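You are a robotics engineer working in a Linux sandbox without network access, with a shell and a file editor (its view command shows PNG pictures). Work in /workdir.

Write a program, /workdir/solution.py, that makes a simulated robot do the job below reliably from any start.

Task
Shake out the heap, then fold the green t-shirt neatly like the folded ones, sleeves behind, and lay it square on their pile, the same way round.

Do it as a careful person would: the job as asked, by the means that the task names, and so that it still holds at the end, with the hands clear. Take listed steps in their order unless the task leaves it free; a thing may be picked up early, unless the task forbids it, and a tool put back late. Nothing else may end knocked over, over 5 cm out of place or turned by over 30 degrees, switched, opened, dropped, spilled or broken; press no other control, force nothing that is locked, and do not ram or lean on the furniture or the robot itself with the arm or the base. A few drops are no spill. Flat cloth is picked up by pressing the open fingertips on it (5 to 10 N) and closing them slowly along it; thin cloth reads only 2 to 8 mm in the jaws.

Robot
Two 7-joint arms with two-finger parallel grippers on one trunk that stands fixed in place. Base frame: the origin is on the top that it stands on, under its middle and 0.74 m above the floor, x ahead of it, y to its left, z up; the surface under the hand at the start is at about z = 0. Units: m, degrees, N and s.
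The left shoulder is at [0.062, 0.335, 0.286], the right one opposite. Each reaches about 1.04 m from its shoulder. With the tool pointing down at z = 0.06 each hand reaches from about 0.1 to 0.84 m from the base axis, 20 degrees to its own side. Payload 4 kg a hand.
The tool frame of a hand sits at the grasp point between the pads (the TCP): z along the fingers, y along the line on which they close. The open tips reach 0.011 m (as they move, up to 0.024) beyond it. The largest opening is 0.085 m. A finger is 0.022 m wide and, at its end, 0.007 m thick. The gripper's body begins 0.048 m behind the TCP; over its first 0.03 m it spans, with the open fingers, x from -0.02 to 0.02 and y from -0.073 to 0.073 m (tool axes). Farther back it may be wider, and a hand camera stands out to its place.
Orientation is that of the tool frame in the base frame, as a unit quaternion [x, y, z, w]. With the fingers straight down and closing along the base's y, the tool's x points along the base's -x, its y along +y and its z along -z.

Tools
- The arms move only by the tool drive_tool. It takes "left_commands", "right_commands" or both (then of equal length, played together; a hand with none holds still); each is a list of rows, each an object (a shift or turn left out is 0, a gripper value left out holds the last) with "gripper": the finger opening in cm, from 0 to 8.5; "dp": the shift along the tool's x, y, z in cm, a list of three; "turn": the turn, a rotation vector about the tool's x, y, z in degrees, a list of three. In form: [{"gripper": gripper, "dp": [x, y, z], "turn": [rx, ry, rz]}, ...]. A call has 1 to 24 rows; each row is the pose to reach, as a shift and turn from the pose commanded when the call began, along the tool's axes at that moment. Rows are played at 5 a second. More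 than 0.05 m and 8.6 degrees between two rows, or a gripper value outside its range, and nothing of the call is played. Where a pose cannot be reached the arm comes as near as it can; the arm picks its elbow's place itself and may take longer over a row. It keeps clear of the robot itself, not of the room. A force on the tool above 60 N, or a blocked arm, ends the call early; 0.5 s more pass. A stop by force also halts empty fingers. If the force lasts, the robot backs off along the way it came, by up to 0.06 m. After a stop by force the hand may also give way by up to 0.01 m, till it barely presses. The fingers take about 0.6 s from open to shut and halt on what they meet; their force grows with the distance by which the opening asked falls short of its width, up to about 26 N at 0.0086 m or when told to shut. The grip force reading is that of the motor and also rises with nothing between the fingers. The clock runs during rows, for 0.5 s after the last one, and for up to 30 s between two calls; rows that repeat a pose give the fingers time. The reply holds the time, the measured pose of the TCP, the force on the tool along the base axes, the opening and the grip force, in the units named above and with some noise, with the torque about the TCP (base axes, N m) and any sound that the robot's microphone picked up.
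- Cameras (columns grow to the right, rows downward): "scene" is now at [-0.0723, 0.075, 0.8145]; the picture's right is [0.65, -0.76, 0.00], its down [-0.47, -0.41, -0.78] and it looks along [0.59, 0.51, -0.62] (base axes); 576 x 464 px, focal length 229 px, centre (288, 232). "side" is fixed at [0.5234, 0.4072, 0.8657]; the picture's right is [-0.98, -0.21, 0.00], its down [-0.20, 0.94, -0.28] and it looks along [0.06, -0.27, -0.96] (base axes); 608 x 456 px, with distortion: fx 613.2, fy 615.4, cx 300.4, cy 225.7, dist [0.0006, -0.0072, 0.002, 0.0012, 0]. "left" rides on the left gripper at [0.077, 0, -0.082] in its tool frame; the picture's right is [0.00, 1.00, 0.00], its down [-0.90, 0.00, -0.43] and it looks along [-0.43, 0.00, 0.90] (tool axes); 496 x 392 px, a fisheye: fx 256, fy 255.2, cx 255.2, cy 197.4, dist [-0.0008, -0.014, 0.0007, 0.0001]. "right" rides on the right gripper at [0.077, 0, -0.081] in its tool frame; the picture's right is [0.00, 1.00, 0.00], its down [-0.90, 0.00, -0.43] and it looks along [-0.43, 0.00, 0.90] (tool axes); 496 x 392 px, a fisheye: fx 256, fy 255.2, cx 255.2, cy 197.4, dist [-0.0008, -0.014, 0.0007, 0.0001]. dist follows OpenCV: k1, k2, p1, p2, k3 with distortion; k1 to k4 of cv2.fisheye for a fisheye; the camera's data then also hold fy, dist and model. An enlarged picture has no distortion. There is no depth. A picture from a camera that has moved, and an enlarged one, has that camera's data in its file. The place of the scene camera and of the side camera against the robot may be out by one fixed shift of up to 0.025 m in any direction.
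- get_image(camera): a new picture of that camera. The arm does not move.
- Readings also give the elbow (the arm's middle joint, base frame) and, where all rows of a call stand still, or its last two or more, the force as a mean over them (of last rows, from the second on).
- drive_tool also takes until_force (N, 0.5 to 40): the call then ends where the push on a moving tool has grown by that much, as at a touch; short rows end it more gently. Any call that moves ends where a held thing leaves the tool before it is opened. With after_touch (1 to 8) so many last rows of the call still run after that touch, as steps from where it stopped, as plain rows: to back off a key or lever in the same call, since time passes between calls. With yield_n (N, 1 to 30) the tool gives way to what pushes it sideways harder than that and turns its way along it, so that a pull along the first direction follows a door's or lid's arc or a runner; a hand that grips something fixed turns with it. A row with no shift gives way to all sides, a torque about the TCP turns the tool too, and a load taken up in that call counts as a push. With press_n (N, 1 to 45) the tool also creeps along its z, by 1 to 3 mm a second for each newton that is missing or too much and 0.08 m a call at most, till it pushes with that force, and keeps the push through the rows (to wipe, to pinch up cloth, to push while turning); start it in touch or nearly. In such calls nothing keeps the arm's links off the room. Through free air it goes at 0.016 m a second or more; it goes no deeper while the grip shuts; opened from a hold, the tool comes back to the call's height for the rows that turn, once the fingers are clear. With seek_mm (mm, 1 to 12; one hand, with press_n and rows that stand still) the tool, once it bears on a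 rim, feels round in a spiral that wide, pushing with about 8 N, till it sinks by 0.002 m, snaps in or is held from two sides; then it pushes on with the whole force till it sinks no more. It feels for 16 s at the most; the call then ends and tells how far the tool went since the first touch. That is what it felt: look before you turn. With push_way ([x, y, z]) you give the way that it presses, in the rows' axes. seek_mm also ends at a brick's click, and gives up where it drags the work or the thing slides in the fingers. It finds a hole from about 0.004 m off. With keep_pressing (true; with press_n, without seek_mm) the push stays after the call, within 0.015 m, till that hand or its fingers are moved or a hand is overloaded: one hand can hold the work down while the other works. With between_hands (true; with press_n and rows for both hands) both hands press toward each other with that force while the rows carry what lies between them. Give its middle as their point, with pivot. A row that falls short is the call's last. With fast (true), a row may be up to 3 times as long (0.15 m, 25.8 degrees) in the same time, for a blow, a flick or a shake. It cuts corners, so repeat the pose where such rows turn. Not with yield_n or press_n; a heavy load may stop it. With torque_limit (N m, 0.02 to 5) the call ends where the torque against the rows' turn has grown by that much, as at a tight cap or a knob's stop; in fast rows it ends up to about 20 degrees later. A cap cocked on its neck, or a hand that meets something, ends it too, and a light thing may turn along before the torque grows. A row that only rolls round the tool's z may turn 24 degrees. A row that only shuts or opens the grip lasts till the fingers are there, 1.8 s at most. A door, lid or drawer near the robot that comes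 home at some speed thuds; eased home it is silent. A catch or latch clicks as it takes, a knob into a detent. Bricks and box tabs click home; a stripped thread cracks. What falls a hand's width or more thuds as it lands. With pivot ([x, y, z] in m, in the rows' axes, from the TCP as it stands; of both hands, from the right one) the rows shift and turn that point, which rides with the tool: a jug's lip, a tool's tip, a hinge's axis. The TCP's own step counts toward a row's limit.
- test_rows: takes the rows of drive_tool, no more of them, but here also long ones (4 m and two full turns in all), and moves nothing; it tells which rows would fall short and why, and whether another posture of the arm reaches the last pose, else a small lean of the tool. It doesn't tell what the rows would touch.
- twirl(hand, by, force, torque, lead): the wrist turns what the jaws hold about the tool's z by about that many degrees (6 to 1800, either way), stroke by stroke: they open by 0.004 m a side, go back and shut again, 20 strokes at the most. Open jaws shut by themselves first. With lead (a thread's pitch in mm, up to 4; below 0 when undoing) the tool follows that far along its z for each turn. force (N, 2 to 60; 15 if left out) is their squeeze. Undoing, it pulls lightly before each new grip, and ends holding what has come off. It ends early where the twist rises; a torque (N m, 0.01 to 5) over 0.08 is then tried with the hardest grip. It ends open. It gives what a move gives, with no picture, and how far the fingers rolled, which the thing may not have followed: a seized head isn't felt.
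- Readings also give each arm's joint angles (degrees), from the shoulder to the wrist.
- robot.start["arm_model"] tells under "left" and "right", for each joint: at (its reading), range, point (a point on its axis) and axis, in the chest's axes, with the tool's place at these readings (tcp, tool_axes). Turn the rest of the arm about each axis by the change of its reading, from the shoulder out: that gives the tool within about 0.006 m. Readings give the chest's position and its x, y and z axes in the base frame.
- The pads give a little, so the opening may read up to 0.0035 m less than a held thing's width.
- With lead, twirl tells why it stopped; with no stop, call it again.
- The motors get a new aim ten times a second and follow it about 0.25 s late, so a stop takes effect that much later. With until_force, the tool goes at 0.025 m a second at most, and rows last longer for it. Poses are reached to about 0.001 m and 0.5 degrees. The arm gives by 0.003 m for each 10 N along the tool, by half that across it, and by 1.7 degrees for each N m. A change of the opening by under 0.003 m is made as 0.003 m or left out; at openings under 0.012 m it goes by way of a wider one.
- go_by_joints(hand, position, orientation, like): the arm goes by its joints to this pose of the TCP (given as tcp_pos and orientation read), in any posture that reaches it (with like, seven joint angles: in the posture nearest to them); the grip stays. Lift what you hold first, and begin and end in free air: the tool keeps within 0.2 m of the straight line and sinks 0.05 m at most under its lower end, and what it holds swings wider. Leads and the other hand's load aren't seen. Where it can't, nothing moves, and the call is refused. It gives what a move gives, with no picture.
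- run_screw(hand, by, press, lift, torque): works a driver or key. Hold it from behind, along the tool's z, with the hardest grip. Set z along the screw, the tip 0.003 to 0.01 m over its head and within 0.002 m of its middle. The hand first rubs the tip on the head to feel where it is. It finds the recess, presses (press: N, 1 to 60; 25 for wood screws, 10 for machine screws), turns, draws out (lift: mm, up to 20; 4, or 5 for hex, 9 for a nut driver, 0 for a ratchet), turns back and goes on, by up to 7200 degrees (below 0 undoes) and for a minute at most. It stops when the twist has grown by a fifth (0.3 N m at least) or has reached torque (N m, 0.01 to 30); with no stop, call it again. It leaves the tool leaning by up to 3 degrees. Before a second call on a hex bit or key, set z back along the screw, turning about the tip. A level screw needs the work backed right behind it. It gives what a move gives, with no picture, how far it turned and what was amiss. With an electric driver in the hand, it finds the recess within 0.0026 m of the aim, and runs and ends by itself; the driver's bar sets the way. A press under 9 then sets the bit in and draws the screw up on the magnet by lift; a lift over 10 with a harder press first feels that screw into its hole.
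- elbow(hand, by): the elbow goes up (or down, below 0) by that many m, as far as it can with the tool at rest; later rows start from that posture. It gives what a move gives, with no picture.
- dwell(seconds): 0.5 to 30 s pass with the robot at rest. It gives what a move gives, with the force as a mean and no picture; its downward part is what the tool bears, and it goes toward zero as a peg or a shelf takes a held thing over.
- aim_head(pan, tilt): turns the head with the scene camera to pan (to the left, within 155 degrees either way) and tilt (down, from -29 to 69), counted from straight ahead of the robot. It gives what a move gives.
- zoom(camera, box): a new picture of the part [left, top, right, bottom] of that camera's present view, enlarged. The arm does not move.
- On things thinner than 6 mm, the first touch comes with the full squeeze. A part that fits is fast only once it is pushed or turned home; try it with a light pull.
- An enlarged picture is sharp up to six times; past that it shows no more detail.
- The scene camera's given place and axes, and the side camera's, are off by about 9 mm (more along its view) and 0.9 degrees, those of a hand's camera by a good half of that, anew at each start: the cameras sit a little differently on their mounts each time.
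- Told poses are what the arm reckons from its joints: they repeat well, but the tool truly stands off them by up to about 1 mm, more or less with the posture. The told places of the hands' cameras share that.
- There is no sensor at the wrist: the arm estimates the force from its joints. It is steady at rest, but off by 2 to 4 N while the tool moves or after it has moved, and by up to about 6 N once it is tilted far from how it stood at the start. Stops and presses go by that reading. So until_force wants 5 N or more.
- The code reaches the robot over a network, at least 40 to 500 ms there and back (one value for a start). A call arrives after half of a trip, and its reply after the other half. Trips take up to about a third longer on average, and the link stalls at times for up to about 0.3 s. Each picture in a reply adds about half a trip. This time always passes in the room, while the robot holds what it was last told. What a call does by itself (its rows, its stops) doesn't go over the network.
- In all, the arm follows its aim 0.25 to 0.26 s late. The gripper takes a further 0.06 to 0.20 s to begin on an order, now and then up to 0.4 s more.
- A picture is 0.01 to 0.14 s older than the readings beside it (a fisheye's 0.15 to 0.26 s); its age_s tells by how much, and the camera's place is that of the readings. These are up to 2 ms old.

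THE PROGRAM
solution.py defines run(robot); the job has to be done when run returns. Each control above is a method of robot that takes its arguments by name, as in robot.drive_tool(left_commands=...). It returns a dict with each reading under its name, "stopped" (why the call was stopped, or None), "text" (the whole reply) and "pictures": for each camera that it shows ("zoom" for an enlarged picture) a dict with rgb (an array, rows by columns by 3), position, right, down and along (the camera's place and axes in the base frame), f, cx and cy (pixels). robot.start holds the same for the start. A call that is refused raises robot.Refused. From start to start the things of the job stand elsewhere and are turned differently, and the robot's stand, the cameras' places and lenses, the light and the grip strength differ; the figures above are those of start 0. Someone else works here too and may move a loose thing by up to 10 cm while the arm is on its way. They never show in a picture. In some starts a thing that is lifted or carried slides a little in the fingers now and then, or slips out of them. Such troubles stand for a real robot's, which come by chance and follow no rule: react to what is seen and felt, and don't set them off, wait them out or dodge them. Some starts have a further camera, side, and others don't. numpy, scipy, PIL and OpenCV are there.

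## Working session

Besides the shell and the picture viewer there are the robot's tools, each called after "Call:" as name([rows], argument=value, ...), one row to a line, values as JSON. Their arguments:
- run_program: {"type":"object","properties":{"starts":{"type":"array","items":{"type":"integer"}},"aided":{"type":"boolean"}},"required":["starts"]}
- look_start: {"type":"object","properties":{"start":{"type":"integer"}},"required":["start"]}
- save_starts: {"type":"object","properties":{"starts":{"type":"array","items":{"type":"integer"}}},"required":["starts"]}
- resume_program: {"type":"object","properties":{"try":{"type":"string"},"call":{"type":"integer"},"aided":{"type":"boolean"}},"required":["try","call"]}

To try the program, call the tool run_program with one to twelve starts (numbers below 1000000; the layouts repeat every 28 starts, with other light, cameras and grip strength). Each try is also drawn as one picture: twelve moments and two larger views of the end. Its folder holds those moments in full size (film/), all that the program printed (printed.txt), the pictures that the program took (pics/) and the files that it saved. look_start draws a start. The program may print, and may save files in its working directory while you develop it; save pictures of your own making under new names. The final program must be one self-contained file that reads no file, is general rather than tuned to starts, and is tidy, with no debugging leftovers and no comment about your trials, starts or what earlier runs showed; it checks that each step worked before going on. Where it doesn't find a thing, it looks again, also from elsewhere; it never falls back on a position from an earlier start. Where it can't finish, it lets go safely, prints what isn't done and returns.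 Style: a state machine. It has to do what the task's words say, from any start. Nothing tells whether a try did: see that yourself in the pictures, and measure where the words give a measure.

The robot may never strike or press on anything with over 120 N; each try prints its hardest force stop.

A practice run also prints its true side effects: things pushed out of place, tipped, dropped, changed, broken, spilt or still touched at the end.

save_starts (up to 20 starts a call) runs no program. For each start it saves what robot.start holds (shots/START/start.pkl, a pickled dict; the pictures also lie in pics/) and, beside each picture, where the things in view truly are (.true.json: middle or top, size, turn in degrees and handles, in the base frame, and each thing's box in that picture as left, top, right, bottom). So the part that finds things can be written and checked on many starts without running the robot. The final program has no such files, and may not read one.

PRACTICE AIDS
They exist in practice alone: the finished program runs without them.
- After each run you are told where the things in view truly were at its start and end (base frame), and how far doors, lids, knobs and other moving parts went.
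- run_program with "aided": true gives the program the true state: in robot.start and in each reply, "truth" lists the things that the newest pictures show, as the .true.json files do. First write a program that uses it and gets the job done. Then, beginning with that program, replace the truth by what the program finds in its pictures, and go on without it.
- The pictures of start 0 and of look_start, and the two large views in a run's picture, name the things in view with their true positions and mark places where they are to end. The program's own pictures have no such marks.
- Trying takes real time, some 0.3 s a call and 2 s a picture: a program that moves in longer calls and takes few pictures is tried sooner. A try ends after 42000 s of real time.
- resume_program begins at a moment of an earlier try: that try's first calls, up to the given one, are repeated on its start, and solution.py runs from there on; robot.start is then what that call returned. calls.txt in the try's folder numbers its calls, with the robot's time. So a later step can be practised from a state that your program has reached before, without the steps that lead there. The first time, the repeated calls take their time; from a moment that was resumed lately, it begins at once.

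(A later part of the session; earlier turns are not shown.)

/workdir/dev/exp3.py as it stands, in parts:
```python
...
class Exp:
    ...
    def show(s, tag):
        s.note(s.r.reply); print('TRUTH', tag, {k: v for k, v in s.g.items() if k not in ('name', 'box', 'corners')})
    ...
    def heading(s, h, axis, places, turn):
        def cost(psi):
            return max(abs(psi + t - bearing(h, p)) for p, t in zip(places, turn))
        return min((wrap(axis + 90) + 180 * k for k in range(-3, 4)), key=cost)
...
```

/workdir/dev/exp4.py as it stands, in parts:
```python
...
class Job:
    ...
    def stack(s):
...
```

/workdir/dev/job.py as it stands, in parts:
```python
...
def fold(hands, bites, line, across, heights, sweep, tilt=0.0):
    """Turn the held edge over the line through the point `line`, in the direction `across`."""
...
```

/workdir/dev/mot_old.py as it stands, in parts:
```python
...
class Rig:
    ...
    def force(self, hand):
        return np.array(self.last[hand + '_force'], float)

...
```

```bash
cd /workdir; mkdir -p src old; cp dev/{vis,cloth,mot,plan,job,exp4}.py old/
cat > src/a_vis.py <<'E'
"""Shake out the green t-shirt, fold it like the ones on the pile and lay it on them.

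The shirt is shaken out by two tips of the heap, spread face down by its hem and folded: both sides in,
then the hem up. Both hands turn it over onto the pile, whose tray is drawn within their reach for that
and then put back. Lengths are in m, angles in degrees, places in the base frame.
"""
import collections
import functools
import itertools
import math
import json, os, re, time  #DBG

import cv2
import numpy as np
from scipy.ndimage import gaussian_filter1d, map_coordinates
from scipy.optimize import least_squares
from scipy.spatial import cKDTree
from scipy.spatial.transform import Rotation as Rot


def log(*a):  #DBG
    with open('debug.txt', 'a') as f, np.printoptions(precision=3, suppress=True, linewidth=200, legacy='1.25'): print(*[round(float(x), 3) if isinstance(x, (float, np.floating)) else x for x in a], file=f)  #DBG
#DBG
#DBG
class Failed(Exception):
    """A step did not do what it should."""


# ---------------------------------------------------------------- Geometry

def norm(v):
    return np.linalg.norm(v, axis=-1)


def unit(deg):
    a = np.radians(deg)
    return np.stack([np.cos(a), np.sin(a)], -1)


def angle_of(v):
    v = np.asarray(v)
    return np.degrees(np.arctan2(v[..., 1], v[..., 0]))


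def wrap(deg):
    return (deg + 180.0) % 360.0 - 180.0


def turned(points, deg):
    c, s = unit(deg)
    return np.asarray(points, float) @ np.array([[c, s], [-s, c]])


def trace(corners, step=0.01):
    """Evenly spaced points along a broken line."""
    corners = np.asarray(corners, float)
    run = np.append(0, norm(np.diff(corners, axis=0)).cumsum())
    at = np.linspace(0, run[-1], int(run[-1] / step) + 1)
    return np.column_stack([np.interp(at, run, corners[:, k]) for k in (0, 1)])


def mirrored(half):
    half = np.asarray(half, float)
    return np.vstack([half[::-1] * [-1, 1], half])


def rectangle(size):
    return np.array([[1, 1], [-1, 1], [-1, -1], [1, -1], [1, 1]]) * np.array(size) / 2


class Frame:
    """Axes on the table: y runs in the direction `up`, x to the right of it. The origin may be many points."""

    def __init__(self, origin, up):
        self.origin, self.up = np.asarray(origin, float), float(up)

    def world(self, local):
        return self.origin + turned(local, self.up - 90)

    def local(self, world):
        return turned(np.asarray(world) - self.origin, 90 - self.up)

    def moved(self, x=0.0, y=0.0, turn=0.0):
        return Frame(self.world((x, y)), self.up + turn)

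    def offset_to(self, other):
        return (*self.local(other.origin), wrap(other.up - self.up))

    def toward(self, other, share):
        return Frame(self.origin + share * (other.origin - self.origin), self.up + share * wrap(other.up - self.up))


class Grid:
    """A top-down raster: columns run along x, rows along y."""

    def __init__(self, low, high, res):
        self.low, self.res = np.array(low, float), res
        self.cols, self.rows = np.rint((np.array(high) - self.low) / res).astype(int) + 1
        self.xy = self.world(np.stack(np.meshgrid(np.arange(self.cols), np.arange(self.rows)), -1))

    @classmethod
    def around(cls, centre, half, res):
        return cls(np.array(centre) - half, np.array(centre) + half, res)

    def world(self, cells):
        return self.low + np.asarray(cells) * self.res

    def cells(self, xy):
        return (np.asarray(xy) - self.low) / self.res

    def read(self, image, xy):
        c = np.rint(self.cells(xy)).astype(int)
        return image[np.clip(c[..., 1], 0, self.rows - 1), np.clip(c[..., 0], 0, self.cols - 1)]

    def fill(self, polygon):
        mask = np.zeros((self.rows, self.cols), np.uint8)
        return cv2.fillPoly(mask, [np.rint(self.cells(polygon) * 16).astype(np.int32)], 1, shift=4)

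    def depth(self, mask):
        """Distance to the mask's edge, above zero inside."""
        mask = mask.astype(np.uint8)
        inner = cv2.distanceTransform(mask, cv2.DIST_L2, 5)
        outer = cv2.distanceTransform(1 - mask, cv2.DIST_L2, 5)
        return np.where(mask > 0, inner - 0.5, 0.5 - outer) * self.res


ROOM = Grid((-0.3, -1.0), (1.1, 1.0), 0.01)


# ---------------------------------------------------------------- Pictures

class View:
    """A picture with its camera; `fix` is a shift and a turn of the camera in its own axes."""

    def __init__(self, pic, fix=None):
        self.pic, self.rgb = pic, np.asarray(pic['rgb'])
        self.axes = Rot.from_matrix(np.array([pic['right'], pic['down'], pic['along']], float).T).as_matrix()
        self.at = np.array(pic['position'], float)
        if fix is not None:
            self.at = self.at + self.axes @ fix[:3]
            self.axes = self.axes @ Rot.from_rotvec(fix[3:]).as_matrix()
        self.focal = np.array([pic['f'], pic.get('fy', pic['f'])], float)
        self.centre = np.array([pic['cx'], pic['cy']], float) - 0.5
        self.fisheye = pic.get('model') == 'fisheye'

    def bend(self, theta):
        return np.polyval([*self.pic['dist'][::-1], 1.0], theta * theta)

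    def pixels(self, xy, z):
        xy = np.asarray(xy, float)
        d = (np.concatenate([xy, np.full_like(xy[..., :1], z)], -1) - self.at) @ self.axes
        if self.fisheye:
            r = np.maximum(norm(d[..., :2]), 1e-9)
            theta = np.minimum(np.arctan2(r, d[..., 2]), 1.3)
            scale = theta * self.bend(theta) / r
        else:
            scale = 1 / np.maximum(d[..., 2], 1e-3)
        return self.centre + self.focal * d[..., :2] * scale[..., None]

    def rays(self, pixels):
        """Unit rays through the pixels, in the camera's own axes."""
        q = (np.asarray(pixels, float) - self.centre) / self.focal
        r = np.maximum(norm(q), 1e-9)[..., None]
        theta = r if self.fisheye else np.arctan(r)
        for _ in range(5 if self.fisheye else 0):
            theta = r / self.bend(theta)
        return np.concatenate([q / r * np.sin(theta), np.cos(theta)], -1)

    def on_plane(self, pixels, z):
        d = self.rays(pixels) @ self.axes.T
        return self.at[:2] + d[..., :2] * (z - self.at[2]) / np.minimum(d[..., 2:], -1e-6)

    def top_down(self, xy, z=0.0):
        """The picture's colours at a raster of places at height z, and where it has anything to show."""
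        uv = self.pixels(xy, z).astype(np.float32)
        seen = ((uv > 1) & (uv < np.array(self.rgb.shape[1::-1]) - 2)).all(-1)
        if self.fisheye:
            seen &= norm((uv - self.centre) / self.focal) < 1.0
        return cv2.remap(self.rgb, uv[..., 0], uv[..., 1], cv2.INTER_LINEAR, borderMode=cv2.BORDER_REPLICATE), seen


def log_colour(rgb, blur=1.0):
    return np.log(cv2.GaussianBlur(rgb.astype(np.float32), (0, 0), blur) + 8.0)


def green_mask(rgb, blur=0.8):
    c = log_colour(rgb, blur)
    return (c[..., 1] - c[..., 0] > 0.07) & (c[..., 1] - c[..., 2] > 0.03) & (rgb[..., 1] > 22)


def warm_mask(rgb):
    c = log_colour(rgb)
    return (c[..., 0] - c[..., 2] > 0.25) & (c[..., 0] > c[..., 1]) & (rgb[..., 0] > 40)


def yellowness(rgb):
    c = log_colour(rgb)
    return c[..., 1] - 0.5 * (c[..., 0] + c[..., 2])


def opened(mask, size):
    return cv2.morphologyEx(mask.astype(np.uint8), cv2.MORPH_OPEN, np.ones((size, size)))


def blobs(mask):
    count, labels, stats, _ = cv2.connectedComponentsWithStats(mask.astype(np.uint8))
    return [labels == i for i in sorted(range(1, count), key=lambda i: -stats[i, cv2.CC_STAT_AREA])[:4]]


def rim_of(mask):
    contours, _ = cv2.findContours(mask.astype(np.uint8), cv2.RETR_EXTERNAL, cv2.CHAIN_APPROX_NONE)
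    return max(contours, key=cv2.contourArea)[:, 0].astype(float) if contours else np.zeros((0, 2))


def camera_fix(pics, z):
    """The shift and turn of a hand's camera under which its pictures of the lying shirt agree."""
    rims = [gaussian_filter1d(rim_of(green_mask(np.asarray(p['rgb']))), 2, axis=0, mode='wrap') for p in pics]
    usual = np.array([0.003] * 3 + [0.005] * 3)

    def misfit(fix, slack):
        curves = [View(p, fix * usual).on_plane(rim, z) for p, rim in zip(pics, rims)]
        gaps = []
        for curve, other in zip(curves, curves[1:] + curves[:1]):
            near = cKDTree(other).query(curve[::8])[1]
            along = np.roll(other, -2, 0)[near] - np.roll(other, 2, 0)[near]
            gap = curve[::8] - other[near]
            gaps.append((gap[:, 0] * along[:, 1] - gap[:, 1] * along[:, 0]) / (norm(along) + 1e-9))
        gaps = np.concatenate(gaps)
        return np.append(np.arctan(gaps / slack) * slack / 0.001 * math.sqrt(20 / len(gaps)), fix)

    fix = np.zeros(6)
    for slack in (0.01, 0.002):
        fix = least_squares(misfit, fix, args=(slack,), max_nfev=25).x
    log('FIX', fix, 'rms', norm(misfit(fix, 0.002)[:-6]) / math.sqrt(20), 'before', norm(misfit(0 * fix, 0.002)[:-6]) / math.sqrt(20))  #DBG
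    return fix * usual * (np.abs(fix).max() < 4.5)
E
cat > src/b_cloth.py <<'E'
from a_vis import *  #CUT
# ---------------------------------------------------------------- The things on the table

BODY_WIDTH = 0.322
PILE_SIZE, PILE_TOP = (0.188, 0.228), 0.048
TRAY_SIZE, TRAY_TOP = (0.25, 0.30), 0.014
HEM_LINE = trace(mirrored([(0, 0), (BODY_WIDTH / 2, 0.004), (BODY_WIDTH / 2 - 0.004, 0.2)]))
NECK_LINE = trace(mirrored([(0, -0.011), (0.03, -0.008), (0.052, 0), (0.064, -0.014), (0.09, -0.025)]), 0.004)
PILE_LINE = trace(mirrored([(0, -0.113), (0.084, -0.108), (0.091, 0.02), (0.09, 0.089), (0.064, 0.098),
                            (0.051, 0.111), (0.03, 0.102), (0, 0.099)]), 0.005)


class Outline:
    """The silhouette of one thing, seen from above."""

    def __init__(self, view, grid, z, mask, seen):
        self.view, self.grid, self.z = view, grid, z
        self.points = grid.world(rim_of(mask))
        mask = grid.fill(self.points) if len(self.points) else np.zeros_like(mask)
        self.field = cv2.GaussianBlur(grid.depth(mask).astype(np.float32), (0, 0), 1.0)
        self.area = mask.sum() * grid.res ** 2
        self.centre = grid.xy[mask > 0].mean(0) if self.area else grid.xy.mean((0, 1))
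        inside = cv2.erode(seen.astype(np.uint8), np.ones((5, 5)), borderValue=0)
        self.whole = self.area > 0.008 and (grid.read(inside, self.points) == 0).sum() < 8

    @classmethod
    def of_shirt(cls, view, centre, z):
        grid = Grid.around(centre, 0.44, 0.002)
        rgb, seen = view.top_down(grid.xy, z)
        return cls(view, grid, z, opened(green_mask(rgb, 0.6) & seen, 3), seen)

    def depth(self, xy):
        cells = self.grid.cells(xy)
        return map_coordinates(self.field, [cells[..., 1], cells[..., 0]], order=1, mode='nearest')

    def match(self, frame, line, slack):
        """The share of a line that runs along the outline."""
        return float(np.mean(np.exp(-0.5 * (self.depth(frame.world(line)) / slack) ** 2)))

    def settle(self, frame, line, slack):
        """Move the frame till the line lies on the outline."""
        def moved(p):
            return frame.moved(p[0], p[1], p[2] * 300)
        return moved(least_squares(lambda p: self.depth(moved(p).world(line)), np.zeros(3),
                                   loss='cauchy', f_scale=slack, x_scale=0.01, max_nfev=30).x)

    def seek(self, line, foot, slack):
        """The frame in which the line fits best; `foot` is the y at which its lower edge runs."""
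        smooth = gaussian_filter1d(self.points, 12, axis=0, mode='wrap')
        along = angle_of(np.roll(smooth, -1, 0) - np.roll(smooth, 1, 0))
        frames = [Frame(p, a - 90).moved(0, -foot) for p, a in zip(self.points[::4], along[::4])]
        frames.sort(key=lambda f: -self.match(f, line, 2 * slack))
        return max((self.settle(f, line, slack) for f in frames[:16]), key=lambda f: self.match(f, line, slack))

    def ends(self, frame, axis, sign, steps):
        """Where the outline ends along one axis of the frame, at these values of the other."""
        local = frame.local(self.points)
        near = np.abs(local[:, 1 - axis] - np.asarray(steps)[:, None]) < 0.003
        return sign * np.where(near, sign * local[:, axis], -0.5).max(1)

    def side(self, frame, sign, low, high):
        return float(np.median(self.ends(frame, 0, sign, np.linspace(low, high, 9))))

    def foot(self, frame, x, half=0.006):
        return float(np.median(self.ends(frame, 1, -1, np.linspace(x - half, x + half, 9))))

    def centred(self, frame, low, high):
        """The frame moved onto the middle line between the two sides."""
        steps = np.linspace(low, high, 15)
        slope, shift = np.polyfit(steps, (self.ends(frame, 0, -1, steps) + self.ends(frame, 0, 1, steps)) / 2, 1)
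        return frame.moved(shift, 0, -math.degrees(math.atan(slope)))

    def tips(self):
        """Pairs of far-apart corners that stick out, the best first; a corner is (point, inward direction)."""
        points = self.points[::2]
        ring = 0.035 * unit(np.arange(0, 360, 10))
        inside = self.depth(points[:, None] + ring) > 0
        sharp, inward = 1 - inside.mean(1), angle_of((inside[..., None] * ring).sum(1))
        picks = []
        for k in np.argsort(-sharp - 0.3 * norm(points - self.centre)):
            if (sharp[k] > 0.56 or len(picks) < 3) and all(norm(points[k] - points[j]) > 0.04 for j in picks):
                picks.append(k)
        pairs = sorted(itertools.combinations(picks, 2),
                       key=lambda p: -norm(points[p[0]] - points[p[1]]) - 0.3 * (sharp[p[0]] + sharp[p[1]]))
        return [[(points[k], inward[k]) for k in pair] for pair in pairs]

    def still_at(self, view, place):
        """Whether a new picture shows the cloth round this place where it was."""
        xy = Grid.around(place, 0.04, 0.002).xy
        rgb, seen = view.top_down(xy, self.z)
        depth = self.depth(xy)
        wrong = seen & ((green_mask(rgb) & (depth < -0.02)) | (warm_mask(rgb) & (depth > 0.015)))
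        log('still', wrong.mean(), seen.mean())  #DBG
        return wrong.mean() < 0.12


class Shirt:
    """What an outline tells of the unfolded shirt: its hem and, if it lies open, its neck and which face is up."""

    def __init__(self, outline):
        self.hem = outline.seek(HEM_LINE, 0.0, 0.008)
        hem_fit = outline.match(self.hem, HEM_LINE, 0.01)
        width = outline.side(self.hem, 1, 0.015, 0.04) - outline.side(self.hem, -1, 0.015, 0.04)
        top = np.median(outline.ends(self.hem, 1, 1, np.linspace(-0.06, 0.06, 25)))
        necks = [outline.settle(self.hem.moved(x, top + 0.008), NECK_LINE, 0.003) for x in np.linspace(-0.04, 0.04, 5)]
        neck = max(necks, key=lambda f: outline.match(f, NECK_LINE, 0.003))
        neck_fit = outline.match(neck, NECK_LINE, 0.005)
        self.axis = Frame(self.hem.origin, angle_of(neck.origin - self.hem.origin))
        self.length = norm(neck.origin - self.hem.origin)
        skew = abs(wrap(self.axis.up - self.hem.up))
        self.shows_hem = hem_fit > 0.72 and abs(width - BODY_WIDTH) < 0.035
        self.lies_open = self.shows_hem and self.length > 0.385 and neck_fit > 0.7
        self.smooth = self.lies_open and hem_fit > 0.85 and self.length > 0.41 and skew < 4
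        self.face_up = collar_mark(outline.view, neck) > 1.6 if self.lies_open else None
        log('SHIRT hem', hem_fit, 'width', width, 'neck', neck_fit, 'len', self.length, 'skew', skew, 'mark', collar_mark(outline.view, neck), 'at', self.axis.origin, self.axis.up)  #DBG


def collar_mark(view, neck):
    """How plainly the two deep arcs of a front neckband show below the neck, against the cloth's grain."""
    local = Grid((-0.09, -0.1), (0.09, 0.0), 0.001)
    grey = np.log(view.top_down(neck.world(local.xy), 0.003)[0].astype(np.float32).sum(2) + 20)
    dark = cv2.GaussianBlur(grey, (0, 0), 4.0) - cv2.GaussianBlur(grey, (0, 0), 1.0)
    dark = np.clip(dark / (1.48 * np.median(np.abs(dark[:60])) + 1e-4), -3, 3)
    arc, deep = unit(np.linspace(205, 335, 60)), np.arange(0.036, 0.0661, 0.001)[:, None, None]
    best = 0.0
    for shift, wide in itertools.product(np.arange(-0.012, 0.0121, 0.002), np.arange(0.036, 0.0581, 0.002)):
        inner = arc * np.dstack([np.full_like(deep, wide), deep]) + [shift, 0]
        best = max(best, (local.read(dark, inner).mean(1) + local.read(dark, inner + 0.0135 * arc).mean(1)).max())
    return float(best)


class Pack:
    """What an outline tells of the folded shirt, whose collar points roughly in the direction `up`."""

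    def __init__(self, outline, up):
        frame = outline.centred(outline.centred(Frame(outline.centre, up), -0.06, 0.05), -0.08, 0.06)
        self.fold = frame.moved(0, outline.foot(frame, 0.0, 0.06))
        local = self.fold.local(outline.points)
        self.width = outline.side(frame, 1, -0.08, 0.06) - outline.side(frame, -1, -0.08, 0.06)
        self.length = local[:, 1].max()
        self.middle = self.fold.moved(0, self.length / 2)
        self.stray = max(np.abs(local[:, 0]).max() - self.width / 2, -local[:, 1].min())
        self.misfit = max(abs(self.width - PILE_SIZE[0]), abs(self.length - PILE_SIZE[1]))
        self.filled = outline.area / (self.width * self.length)
        log('PACK', self.fold.origin, self.fold.up, 'size', self.width, self.length, 'stray', self.stray, 'filled', self.filled)  #DBG


def find_tray(view):
    """The best dark frame round something lighter: its score and, roughly, its axes."""
    rgb, seen = view.top_down(ROOM.xy, TRAY_TOP)
    shade = yellowness(rgb) + 0.3 * log_colour(rgb).mean(-1)
    shade = np.where(seen, shade, np.median(shade[seen])).astype(np.float32)
    kernel, (a, b) = Grid.around((0, 0), 0.21, ROOM.res), np.array(TRAY_SIZE) / 2 - 0.012

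    def mean(up, centre, size):
        patch = kernel.fill(turned(rectangle(size) + centre, up - 90)).astype(np.float32)
        return cv2.filter2D(shade, -1, patch / patch.sum())

    found = []
    for up in range(0, 180, 6):
        sides = [mean(up, (s * a, 0), (0.01, 2 * b)) for s in (-1, 1)] + [mean(up, (0, s * b), (2 * a, 0.01)) for s in (-1, 1)]
        score = mean(up, (0, 0), (0.15, 0.19)) - 0.5 * (np.max(sides, 0) + np.mean(sides, 0))
        score[~seen | (norm(ROOM.xy) > 1.0)] = -1
        found.append((float(score.max()), Frame(ROOM.xy.reshape(-1, 2)[score.argmax()], up)))
    return max(found, key=lambda f: f[0])


def fit_tray(view):
    """The share of the tray's rim that shows as a step from dark to light, and the tray's exact axes."""
    frame = find_tray(view)[1]
    grid = Grid.around(frame.origin, 0.26, 0.001)
    light = log_colour(view.top_down(grid.xy, TRAY_TOP - 0.002)[0], 1.5).mean(-1)
    rim = trace(rectangle(TRAY_SIZE), 0.008)
    rim = rim[np.abs(rim / TRAY_SIZE).min(1) < 0.4]
    outward = np.trunc(rim / TRAY_SIZE * 2.01)

    def steps(f):
        return grid.read(light, f.world(rim + 0.003 * outward)) - grid.read(light, f.world(rim - 0.003 * outward))

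    for count, step in ((6, 0.003), (3, 0.001)):
        near = np.arange(-count, count + 1) * step
        frame = max((frame.moved(x, y, 400 * t) for x, y, t in itertools.product(near, near, near)),
                    key=lambda f: np.clip(steps(f), 0, 0.7).mean())
    return float((steps(frame) > 0.15).mean()), frame


def find_pile(view, centre):
    """How well the outline of the pile's top shirt fits, and its axes, y toward the collar."""
    grid, z = Grid.around(centre, 0.2, 0.002), PILE_TOP - 0.008
    rgb, seen = view.top_down(grid.xy, z)
    tint = np.where(green_mask(rgb), 0, yellowness(rgb))
    middle = np.median(tint[norm(grid.xy - centre) < 0.05])
    found = [(0.0, None)]
    for share in (0.8, 0.65, 0.5, 0.35):
        for blob in blobs(opened((tint > share * middle) & seen, 3)):
            outline = Outline(view, grid, z, blob, seen)
            if 0.028 < outline.area < 0.048:
                frame = outline.seek(PILE_LINE, -0.113, 0.003)
                found.append((outline.match(frame, PILE_LINE, 0.004), frame))
    return max(found, key=lambda f: f[0])


def find_table(views, known, along):
    """The table as a rectangle with blunt corners that holds the robot's foot and the known points."""
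    votes = np.zeros((ROOM.rows, ROOM.cols), np.float32)
    inner = ROOM.fill(cv2.convexHull(np.float32([(0, 0), *known]))[:, 0]) > 0
    for view in views:
        rgb, seen = view.top_down(ROOM.xy)
        seen &= warm_mask(rgb)
        if (seen & inner).sum() > 100:
            tint = yellowness(rgb)
            votes += seen * np.clip((tint - np.percentile(tint[seen & inner], 60) + 0.06) / 0.03, -1, 1)
    votes = np.where(inner, 1, np.clip(votes, -1, 1) - 0.1).astype(np.float32)
    local = Grid((0, -0.9), (1.1, 0.9), 0.01)
    middle, found = local.rows // 2, []
    ahead = along + 90 * round(wrap(angle_of(np.mean(known, 0)) - along) / 90)
    for deg in np.arange(ahead - 15, ahead + 15.1, 1.0):
        sums = ROOM.read(votes, turned(local.xy, deg)).cumsum(1)
        left, right = sums[middle:].cumsum(0), sums[middle - 1::-1].cumsum(0)
        total = left.max(0) + right.max(0)
        far = int(total.argmax())
        found.append((total[far], deg, far * 0.01, left[:, far].argmax() * 0.01, -0.01 - right[:, far].argmax() * 0.01))
    _, deg, far, left, right = max(found)
    cut = 0.07
    return turned([(-0.3, left), (far - cut, left), (far, left - cut), (far, right + cut), (far - cut, right), (-0.3, right)], deg)


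def find_green(views):
    """Where the largest green patch within reach lies, roughly; None if there is none."""
    found = []
    for view in views:
        rgb, seen = view.top_down(ROOM.xy, 0.03)
        near = (norm(ROOM.xy) < 1.0) & (ROOM.xy[..., 0] > -0.1)
        for blob in blobs(green_mask(rgb, 0.5) & seen & near)[:1]:
            if blob.sum() * ROOM.res ** 2 > 0.006:
                found.append(ROOM.xy[blob].mean(0))
    return min(found, key=lambda p: norm(np.array(found) - p).sum()) if found else None
E
cat > src/c_rig.py <<'E'
from b_cloth import *  #CUT
# ---------------------------------------------------------------- The arms

HANDS = ('left', 'right')
SIDE = {'left': 1.0, 'right': -1.0}
OTHER = {'left': 'right', 'right': 'left'}
SHOULDER_HEIGHT, UPPER_ARM, FOREARM, HAND_LENGTH, TCP_TO_TIP = 0.286, 0.421, 0.314, 0.333, 0.024
FINGERS_DOWN = Rot.from_quat([1, 0, 0, 0])
HOVER, WIDE_OPEN, MOST_TWIST = 0.16, 0.085, 160


def shoulder(hand):
    return np.array([0.06, 0.33 * SIDE[hand]])


def bearing(hand, xy):
    return angle_of(xy - shoulder(hand))


def facing(left, right):
    """The direction in which two hands face together."""
    return wrap(angle_of(left - right) - 90)


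def pose(xy, z, heading, lean=(0.0, 0.0), grip=np.nan):
    """Place of the fingertips, direction of the tool's x, lean of the fingers from the vertical, opening."""
    return np.array([xy[0], xy[1], z, heading, lean[0], lean[1], grip], float)


def shifted(p, xy=(0.0, 0.0), z=0.0, grip=np.nan):
    return pose(p[:2] + xy, p[2] + z, p[3], p[4:6], grip)


def parked(hand):
    return pose(shoulder(hand) + 0.45 * unit(30 * SIDE[hand]), 0.28, 0.0)


def orientation(p):
    return Rot.from_rotvec([p[5], -p[4], 0], degrees=True) * Rot.from_euler('z', p[3], degrees=True) * FINGERS_DOWN


def tcp_of(p):
    return p[:3] - orientation(p).apply([0, 0, TCP_TO_TIP])


def wrist_over(xy, lean):
    return xy - HAND_LENGTH * np.radians(lean) * np.sinc(norm(lean) / 180)[..., None]


def reach_margin(hand, xy, z, lean):
    """How much room the arm has, elbow up, with its fingertips at this place and lean."""
    wrist = wrist_over(xy, lean)
    arm, line = wrist - shoulder(hand), xy - shoulder(hand)
    r, h = norm(arm) + 1e-9, z + HAND_LENGTH * np.cos(np.radians(norm(lean))) - SHOULDER_HEIGHT
    d, rise = np.hypot(r, h), np.degrees(np.arctan2(h, r))

    def corner(near, far):
        return np.degrees(np.arccos(np.clip((near ** 2 + d * d - far ** 2) / (2 * near * d), -1, 1)))

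    shoulder_bend = 90 - rise - corner(UPPER_ARM, FOREARM)
    wrist_bend = 90 + rise - corner(FOREARM, UPPER_ARM) - (lean * arm).sum(-1) / r
    body = [np.minimum(norm(p) - 0.17, norm(p - shoulder(OTHER[hand])) - 0.22) for p in np.broadcast_arrays(wrist, xy)]
    ahead = (arm * line).sum(-1) / (norm(line) + 1e-9)
    return np.minimum.reduce([0.727 - d, d - 0.25, ahead - 0.17, (114 - wrist_bend) * 0.004, (shoulder_bend + 5) * 0.002, *body])


def least_lean(hand, xy, z, lean=(0.0, 0.0), most=56):
    """The lean with no more added along the arm than its reach asks for, and the room that is left then."""
    extra = np.array(sorted(np.arange(-16, most + 1, 2.0), key=abs))
    away = unit(bearing(hand, xy))
    rooms = reach_margin(hand, xy, z, np.multiply.outer(extra, away) + lean)
    best = (np.minimum(rooms, 0.012).T - 0.0001 * np.arange(len(extra))).T.argmax(0)
    return extra[best][..., None] * away + lean, rooms.max(0)


def within_reach(hand, xy, z, heading, lean=(0.0, 0.0), grip=np.nan):
    return pose(xy, z, heading, least_lean(hand, np.asarray(xy), z, lean)[0], grip)


def arms_apart(left, right):
    """The room between the two arms, seen from above; below zero where they would meet or cross."""
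    gaps, crosses = [], []
    for hand, own, other in (('left', left, right), ('right', right, left)):
        arm, to = own - shoulder(hand), other - shoulder(hand)
        share = np.clip((arm * to).sum(-1) / (arm * arm).sum(-1), 0, 1)
        gaps.append(norm(to - share[..., None] * arm))
        crosses.append(SIDE[hand] * (arm[..., 0] * to[..., 1] - arm[..., 1] * to[..., 0]) > 0)
    return np.where(crosses[0] & crosses[1], -1, 1) * np.minimum(*gaps) - 0.1


class Rig:
    """The robot's arms and cameras."""

    def __init__(self, robot):
        self.robot, self.last = robot, robot.start
        self.heading = {h: 0.0 for h in HANDS}
        self.fix = {}
        self.n = 0  #DBG

    def call(self, name, **args):
        t = time.time()  #DBG
        try:
            reply = getattr(self.robot, name)(**args)
        except self.robot.Refused as refusal:
            log('  refused', name, args if name != 'drive_tool' else '', refusal)  #DBG
            raise Failed(f'{name} was refused: {refusal}') from None
        if 'left_tcp_pos' in reply:
            self.last = reply
        self.n += 1  #DBG
        with open('log.jsonl', 'a') as f: f.write(json.dumps({'n': self.n, 'name': name, 'kw': args, 'real': time.time() - t, 'rep': {k: v for k, v in reply.items() if k != 'pictures'}}, default=str) + '\n')  #DBG
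        log('  #%d %s real %.0f clock %s %s' % (self.n, name, time.time() - t, reply.get('clock'), reply.get('stopped') or ''), {k: v for k, v in args.items() if 'commands' not in k and name == 'drive_tool'} or '')  #DBG
        [log('       ', h[0], len(args.get(h + '_commands', [])), reply[h + '_tcp_pos'], 'F', reply[h + '_force'], 'w', reply[h + '_grip_width'], reply[h + '_finger_force'], [int(a) for a in reply[h + '_joint angles']]) for h in HANDS if h + '_commands' in args or args.get('hand') == h]  #DBG
        return reply

    def tcp(self, hand):
        return np.array(self.last[hand + '_tcp_pos'], float)

    def turn_of(self, hand):
        return Rot.from_quat(self.last[hand + '_orientation'])

    def opening(self, hand):
        return self.last[hand + '_grip_width']

    def pose(self, hand):
        turn = self.turn_of(hand)
        z = turn.apply([0, 0, 1])
        lean = math.degrees(math.acos(np.clip(-z[2], -1, 1))) * unit(angle_of(z))
        x = (Rot.from_rotvec([-lean[1], lean[0], 0], degrees=True) * turn).apply([1, 0, 0])
        self.heading[hand] += wrap(angle_of(x) - self.heading[hand])
        tip = self.tcp(hand) + TCP_TO_TIP * z
        return pose(tip, tip[2], self.heading[hand], lean)

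    def off(self, hand, p):
        """How far a hand is from a pose, ten degrees counting as about 0.02 m."""
        return norm(tcp_of(p) - self.tcp(hand)) + 0.1 * (orientation(p).inv() * self.turn_of(hand)).magnitude()

    def play(self, rows, **options):
        """Play equally long lists of poses, one for each row; returns why it stopped, if it did."""
        count = len(next(iter(rows.values())))
        size = math.ceil(count / math.ceil(count / 24))
        for first in range(0, count, size):
            part, commands = {h: poses[first:first + size] for h, poses in rows.items()}, {}
            for hand, poses in part.items():
                back, origin = self.turn_of(hand).inv(), self.tcp(hand)
                commands[hand + '_commands'] = [
                    {'dp': (back.apply(tcp_of(p) - origin) * 100).tolist(),
                     'turn': (back * orientation(p)).as_rotvec(degrees=True).tolist(),
                     **({} if np.isnan(p[6]) else {'gripper': float(p[6] * 100)})} for p in poses]
            stopped = self.call('drive_tool', **commands, **options)['stopped']
            for hand, poses in part.items():
                self.heading[hand] = min(poses, key=lambda p: self.off(hand, p))[3]
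                if self.off(hand, poses[-1]) > 0.025 and 'press_n' not in options:
                    stopped = stopped or f'the {hand} arm fell short'
            if stopped:
                return stopped
        return None

    def rows(self, goals, speed, rest=0):
        """Rows that take the hands through their goals together, at this speed in m/s."""
        goals = {h: np.atleast_2d(g) for h, g in goals.items()}
        now, rows = {h: self.pose(h) for h in goals}, {h: [] for h in goals}
        step, turn = speed / 5, 22.0 if speed > 0.23 else 7.6
        for k in range(max(len(g) for g in goals.values())):
            aim = {h: g[min(k, len(g) - 1)] for h, g in goals.items()}
            count = max(max(norm(aim[h][:3] - now[h][:3]) / step, norm(aim[h][3:6] - now[h][3:6]) / turn, 0.5) for h in goals)
            for share, h in itertools.product(np.linspace(0, 1, math.ceil(count) + 1)[1:], goals):
                rows[h].append(np.append(now[h][:6] + share * (aim[h][:6] - now[h][:6]), aim[h][6]))
            now = aim
        return {h: r + r[-1:] * rest for h, r in rows.items()}

    def move(self, goals, speed=0.22, rest=0):
        stopped = self.play(self.rows(goals, speed, rest), fast=speed > 0.23)
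        if stopped:
            raise Failed(stopped)

    def feel(self, goals, force):
        """Go slowly to the goals, or till a hand meets this force."""
        self.play(self.rows(goals, 0.05), until_force=force)

    def travel(self, goals):
        """Take empty hands to their goals one after the other, elbows up and the last joints inside their range."""
        low = {h: p for h, p in ((h, self.pose(h)) for h in HANDS) if p[2] < HOVER - 0.01}
        if low:
            self.move({h: [within_reach(h, p[:2], z, p[3], p[4:6], grip) for z, grip in ((HOVER - 0.01, np.nan), (HOVER, WIDE_OPEN))]
                       for h, p in low.items()}, 0.4)
        for hand, goal in goals.items():
            if self.off(hand, goal) > 0.005:
                side, az = SIDE[hand], float(bearing(hand, wrist_over(goal[:2], goal[4:6])))
                try:
                    self.call('go_by_joints', hand=hand, position=tcp_of(goal).tolist(),
                              orientation=orientation(goal).as_quat().tolist(),
                              like=[-az * side, 25, 0, 85, 0, 70, float(wrap(az - goal[3]) * side)])
                except Failed:
                    self.move({hand: goal})
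                self.heading[hand] = goal[3]
                if self.off(hand, goal) > 0.025:
                    raise Failed(f'the {hand} arm did not arrive')

    def picture(self, camera):
        return View(self.call('get_image', camera=camera)['pictures'][camera], self.fix.get(camera))

    def mount(self, hand):
        """The place and axes of a hand's camera in the tool's frame."""
        start = self.robot.start
        view, tool = View(start['pictures'][hand]), Rot.from_quat(start[hand + '_orientation']).as_matrix()
        return tool.T @ (view.at - start[hand + '_tcp_pos']), tool.T @ view.axes

    def close_up(self, hand, centre, half):
        """An enlarged picture of a round patch of the table."""
        (offset, axes), tool = self.mount(hand), self.turn_of(hand).as_matrix()
        view = View({**self.robot.start['pictures'][hand], 'position': self.tcp(hand) + tool @ offset,
                     **dict(zip(('right', 'down', 'along'), (tool @ axes).T))})
        uv = view.pixels(centre + half * unit(np.arange(0, 360, 30)), 0.02)
        box = np.clip([uv.min(0), uv.max(0)], 0, view.rgb.shape[1::-1]).ravel().round().astype(int).tolist()
        return View(self.call('zoom', camera=hand, box=box)['pictures']['zoom'], self.fix.get(hand))

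    def view_pose(self, hand, target, height, rolls=(0, 45, -45, 90, -90, 130, -130), aside=(0.0, 0.0)):
        """A pose from which the hand's camera looks as steeply as it can on the target, clear of the fingers."""
        az, options = bearing(hand, target), []
        eye_in_tool = self.mount(hand)[0] - [0, 0, TCP_TO_TIP]
        for slant, roll in itertools.product(np.arange(-30, 46, 3), rolls):
            eye = target + aside - height * math.tan(math.radians(slant)) * unit(az)
            ray = math.degrees(math.atan2(norm(target - eye), height)) * unit(angle_of(target - eye))
            p = pose((0, 0), 0, az + roll, ray + 7 * unit(az + roll))
            p[:3] = np.append(eye, height) - orientation(p).apply(eye_in_tool)
            room = min(reach_margin(hand, p[:2], p[2], p[4:6]), 0.015)
            options.append((abs(slant) + 0.06 * abs(roll) - 3000 * room, p))
        return min(options, key=lambda o: o[0])[1]
E
```

```text
(no output)
```

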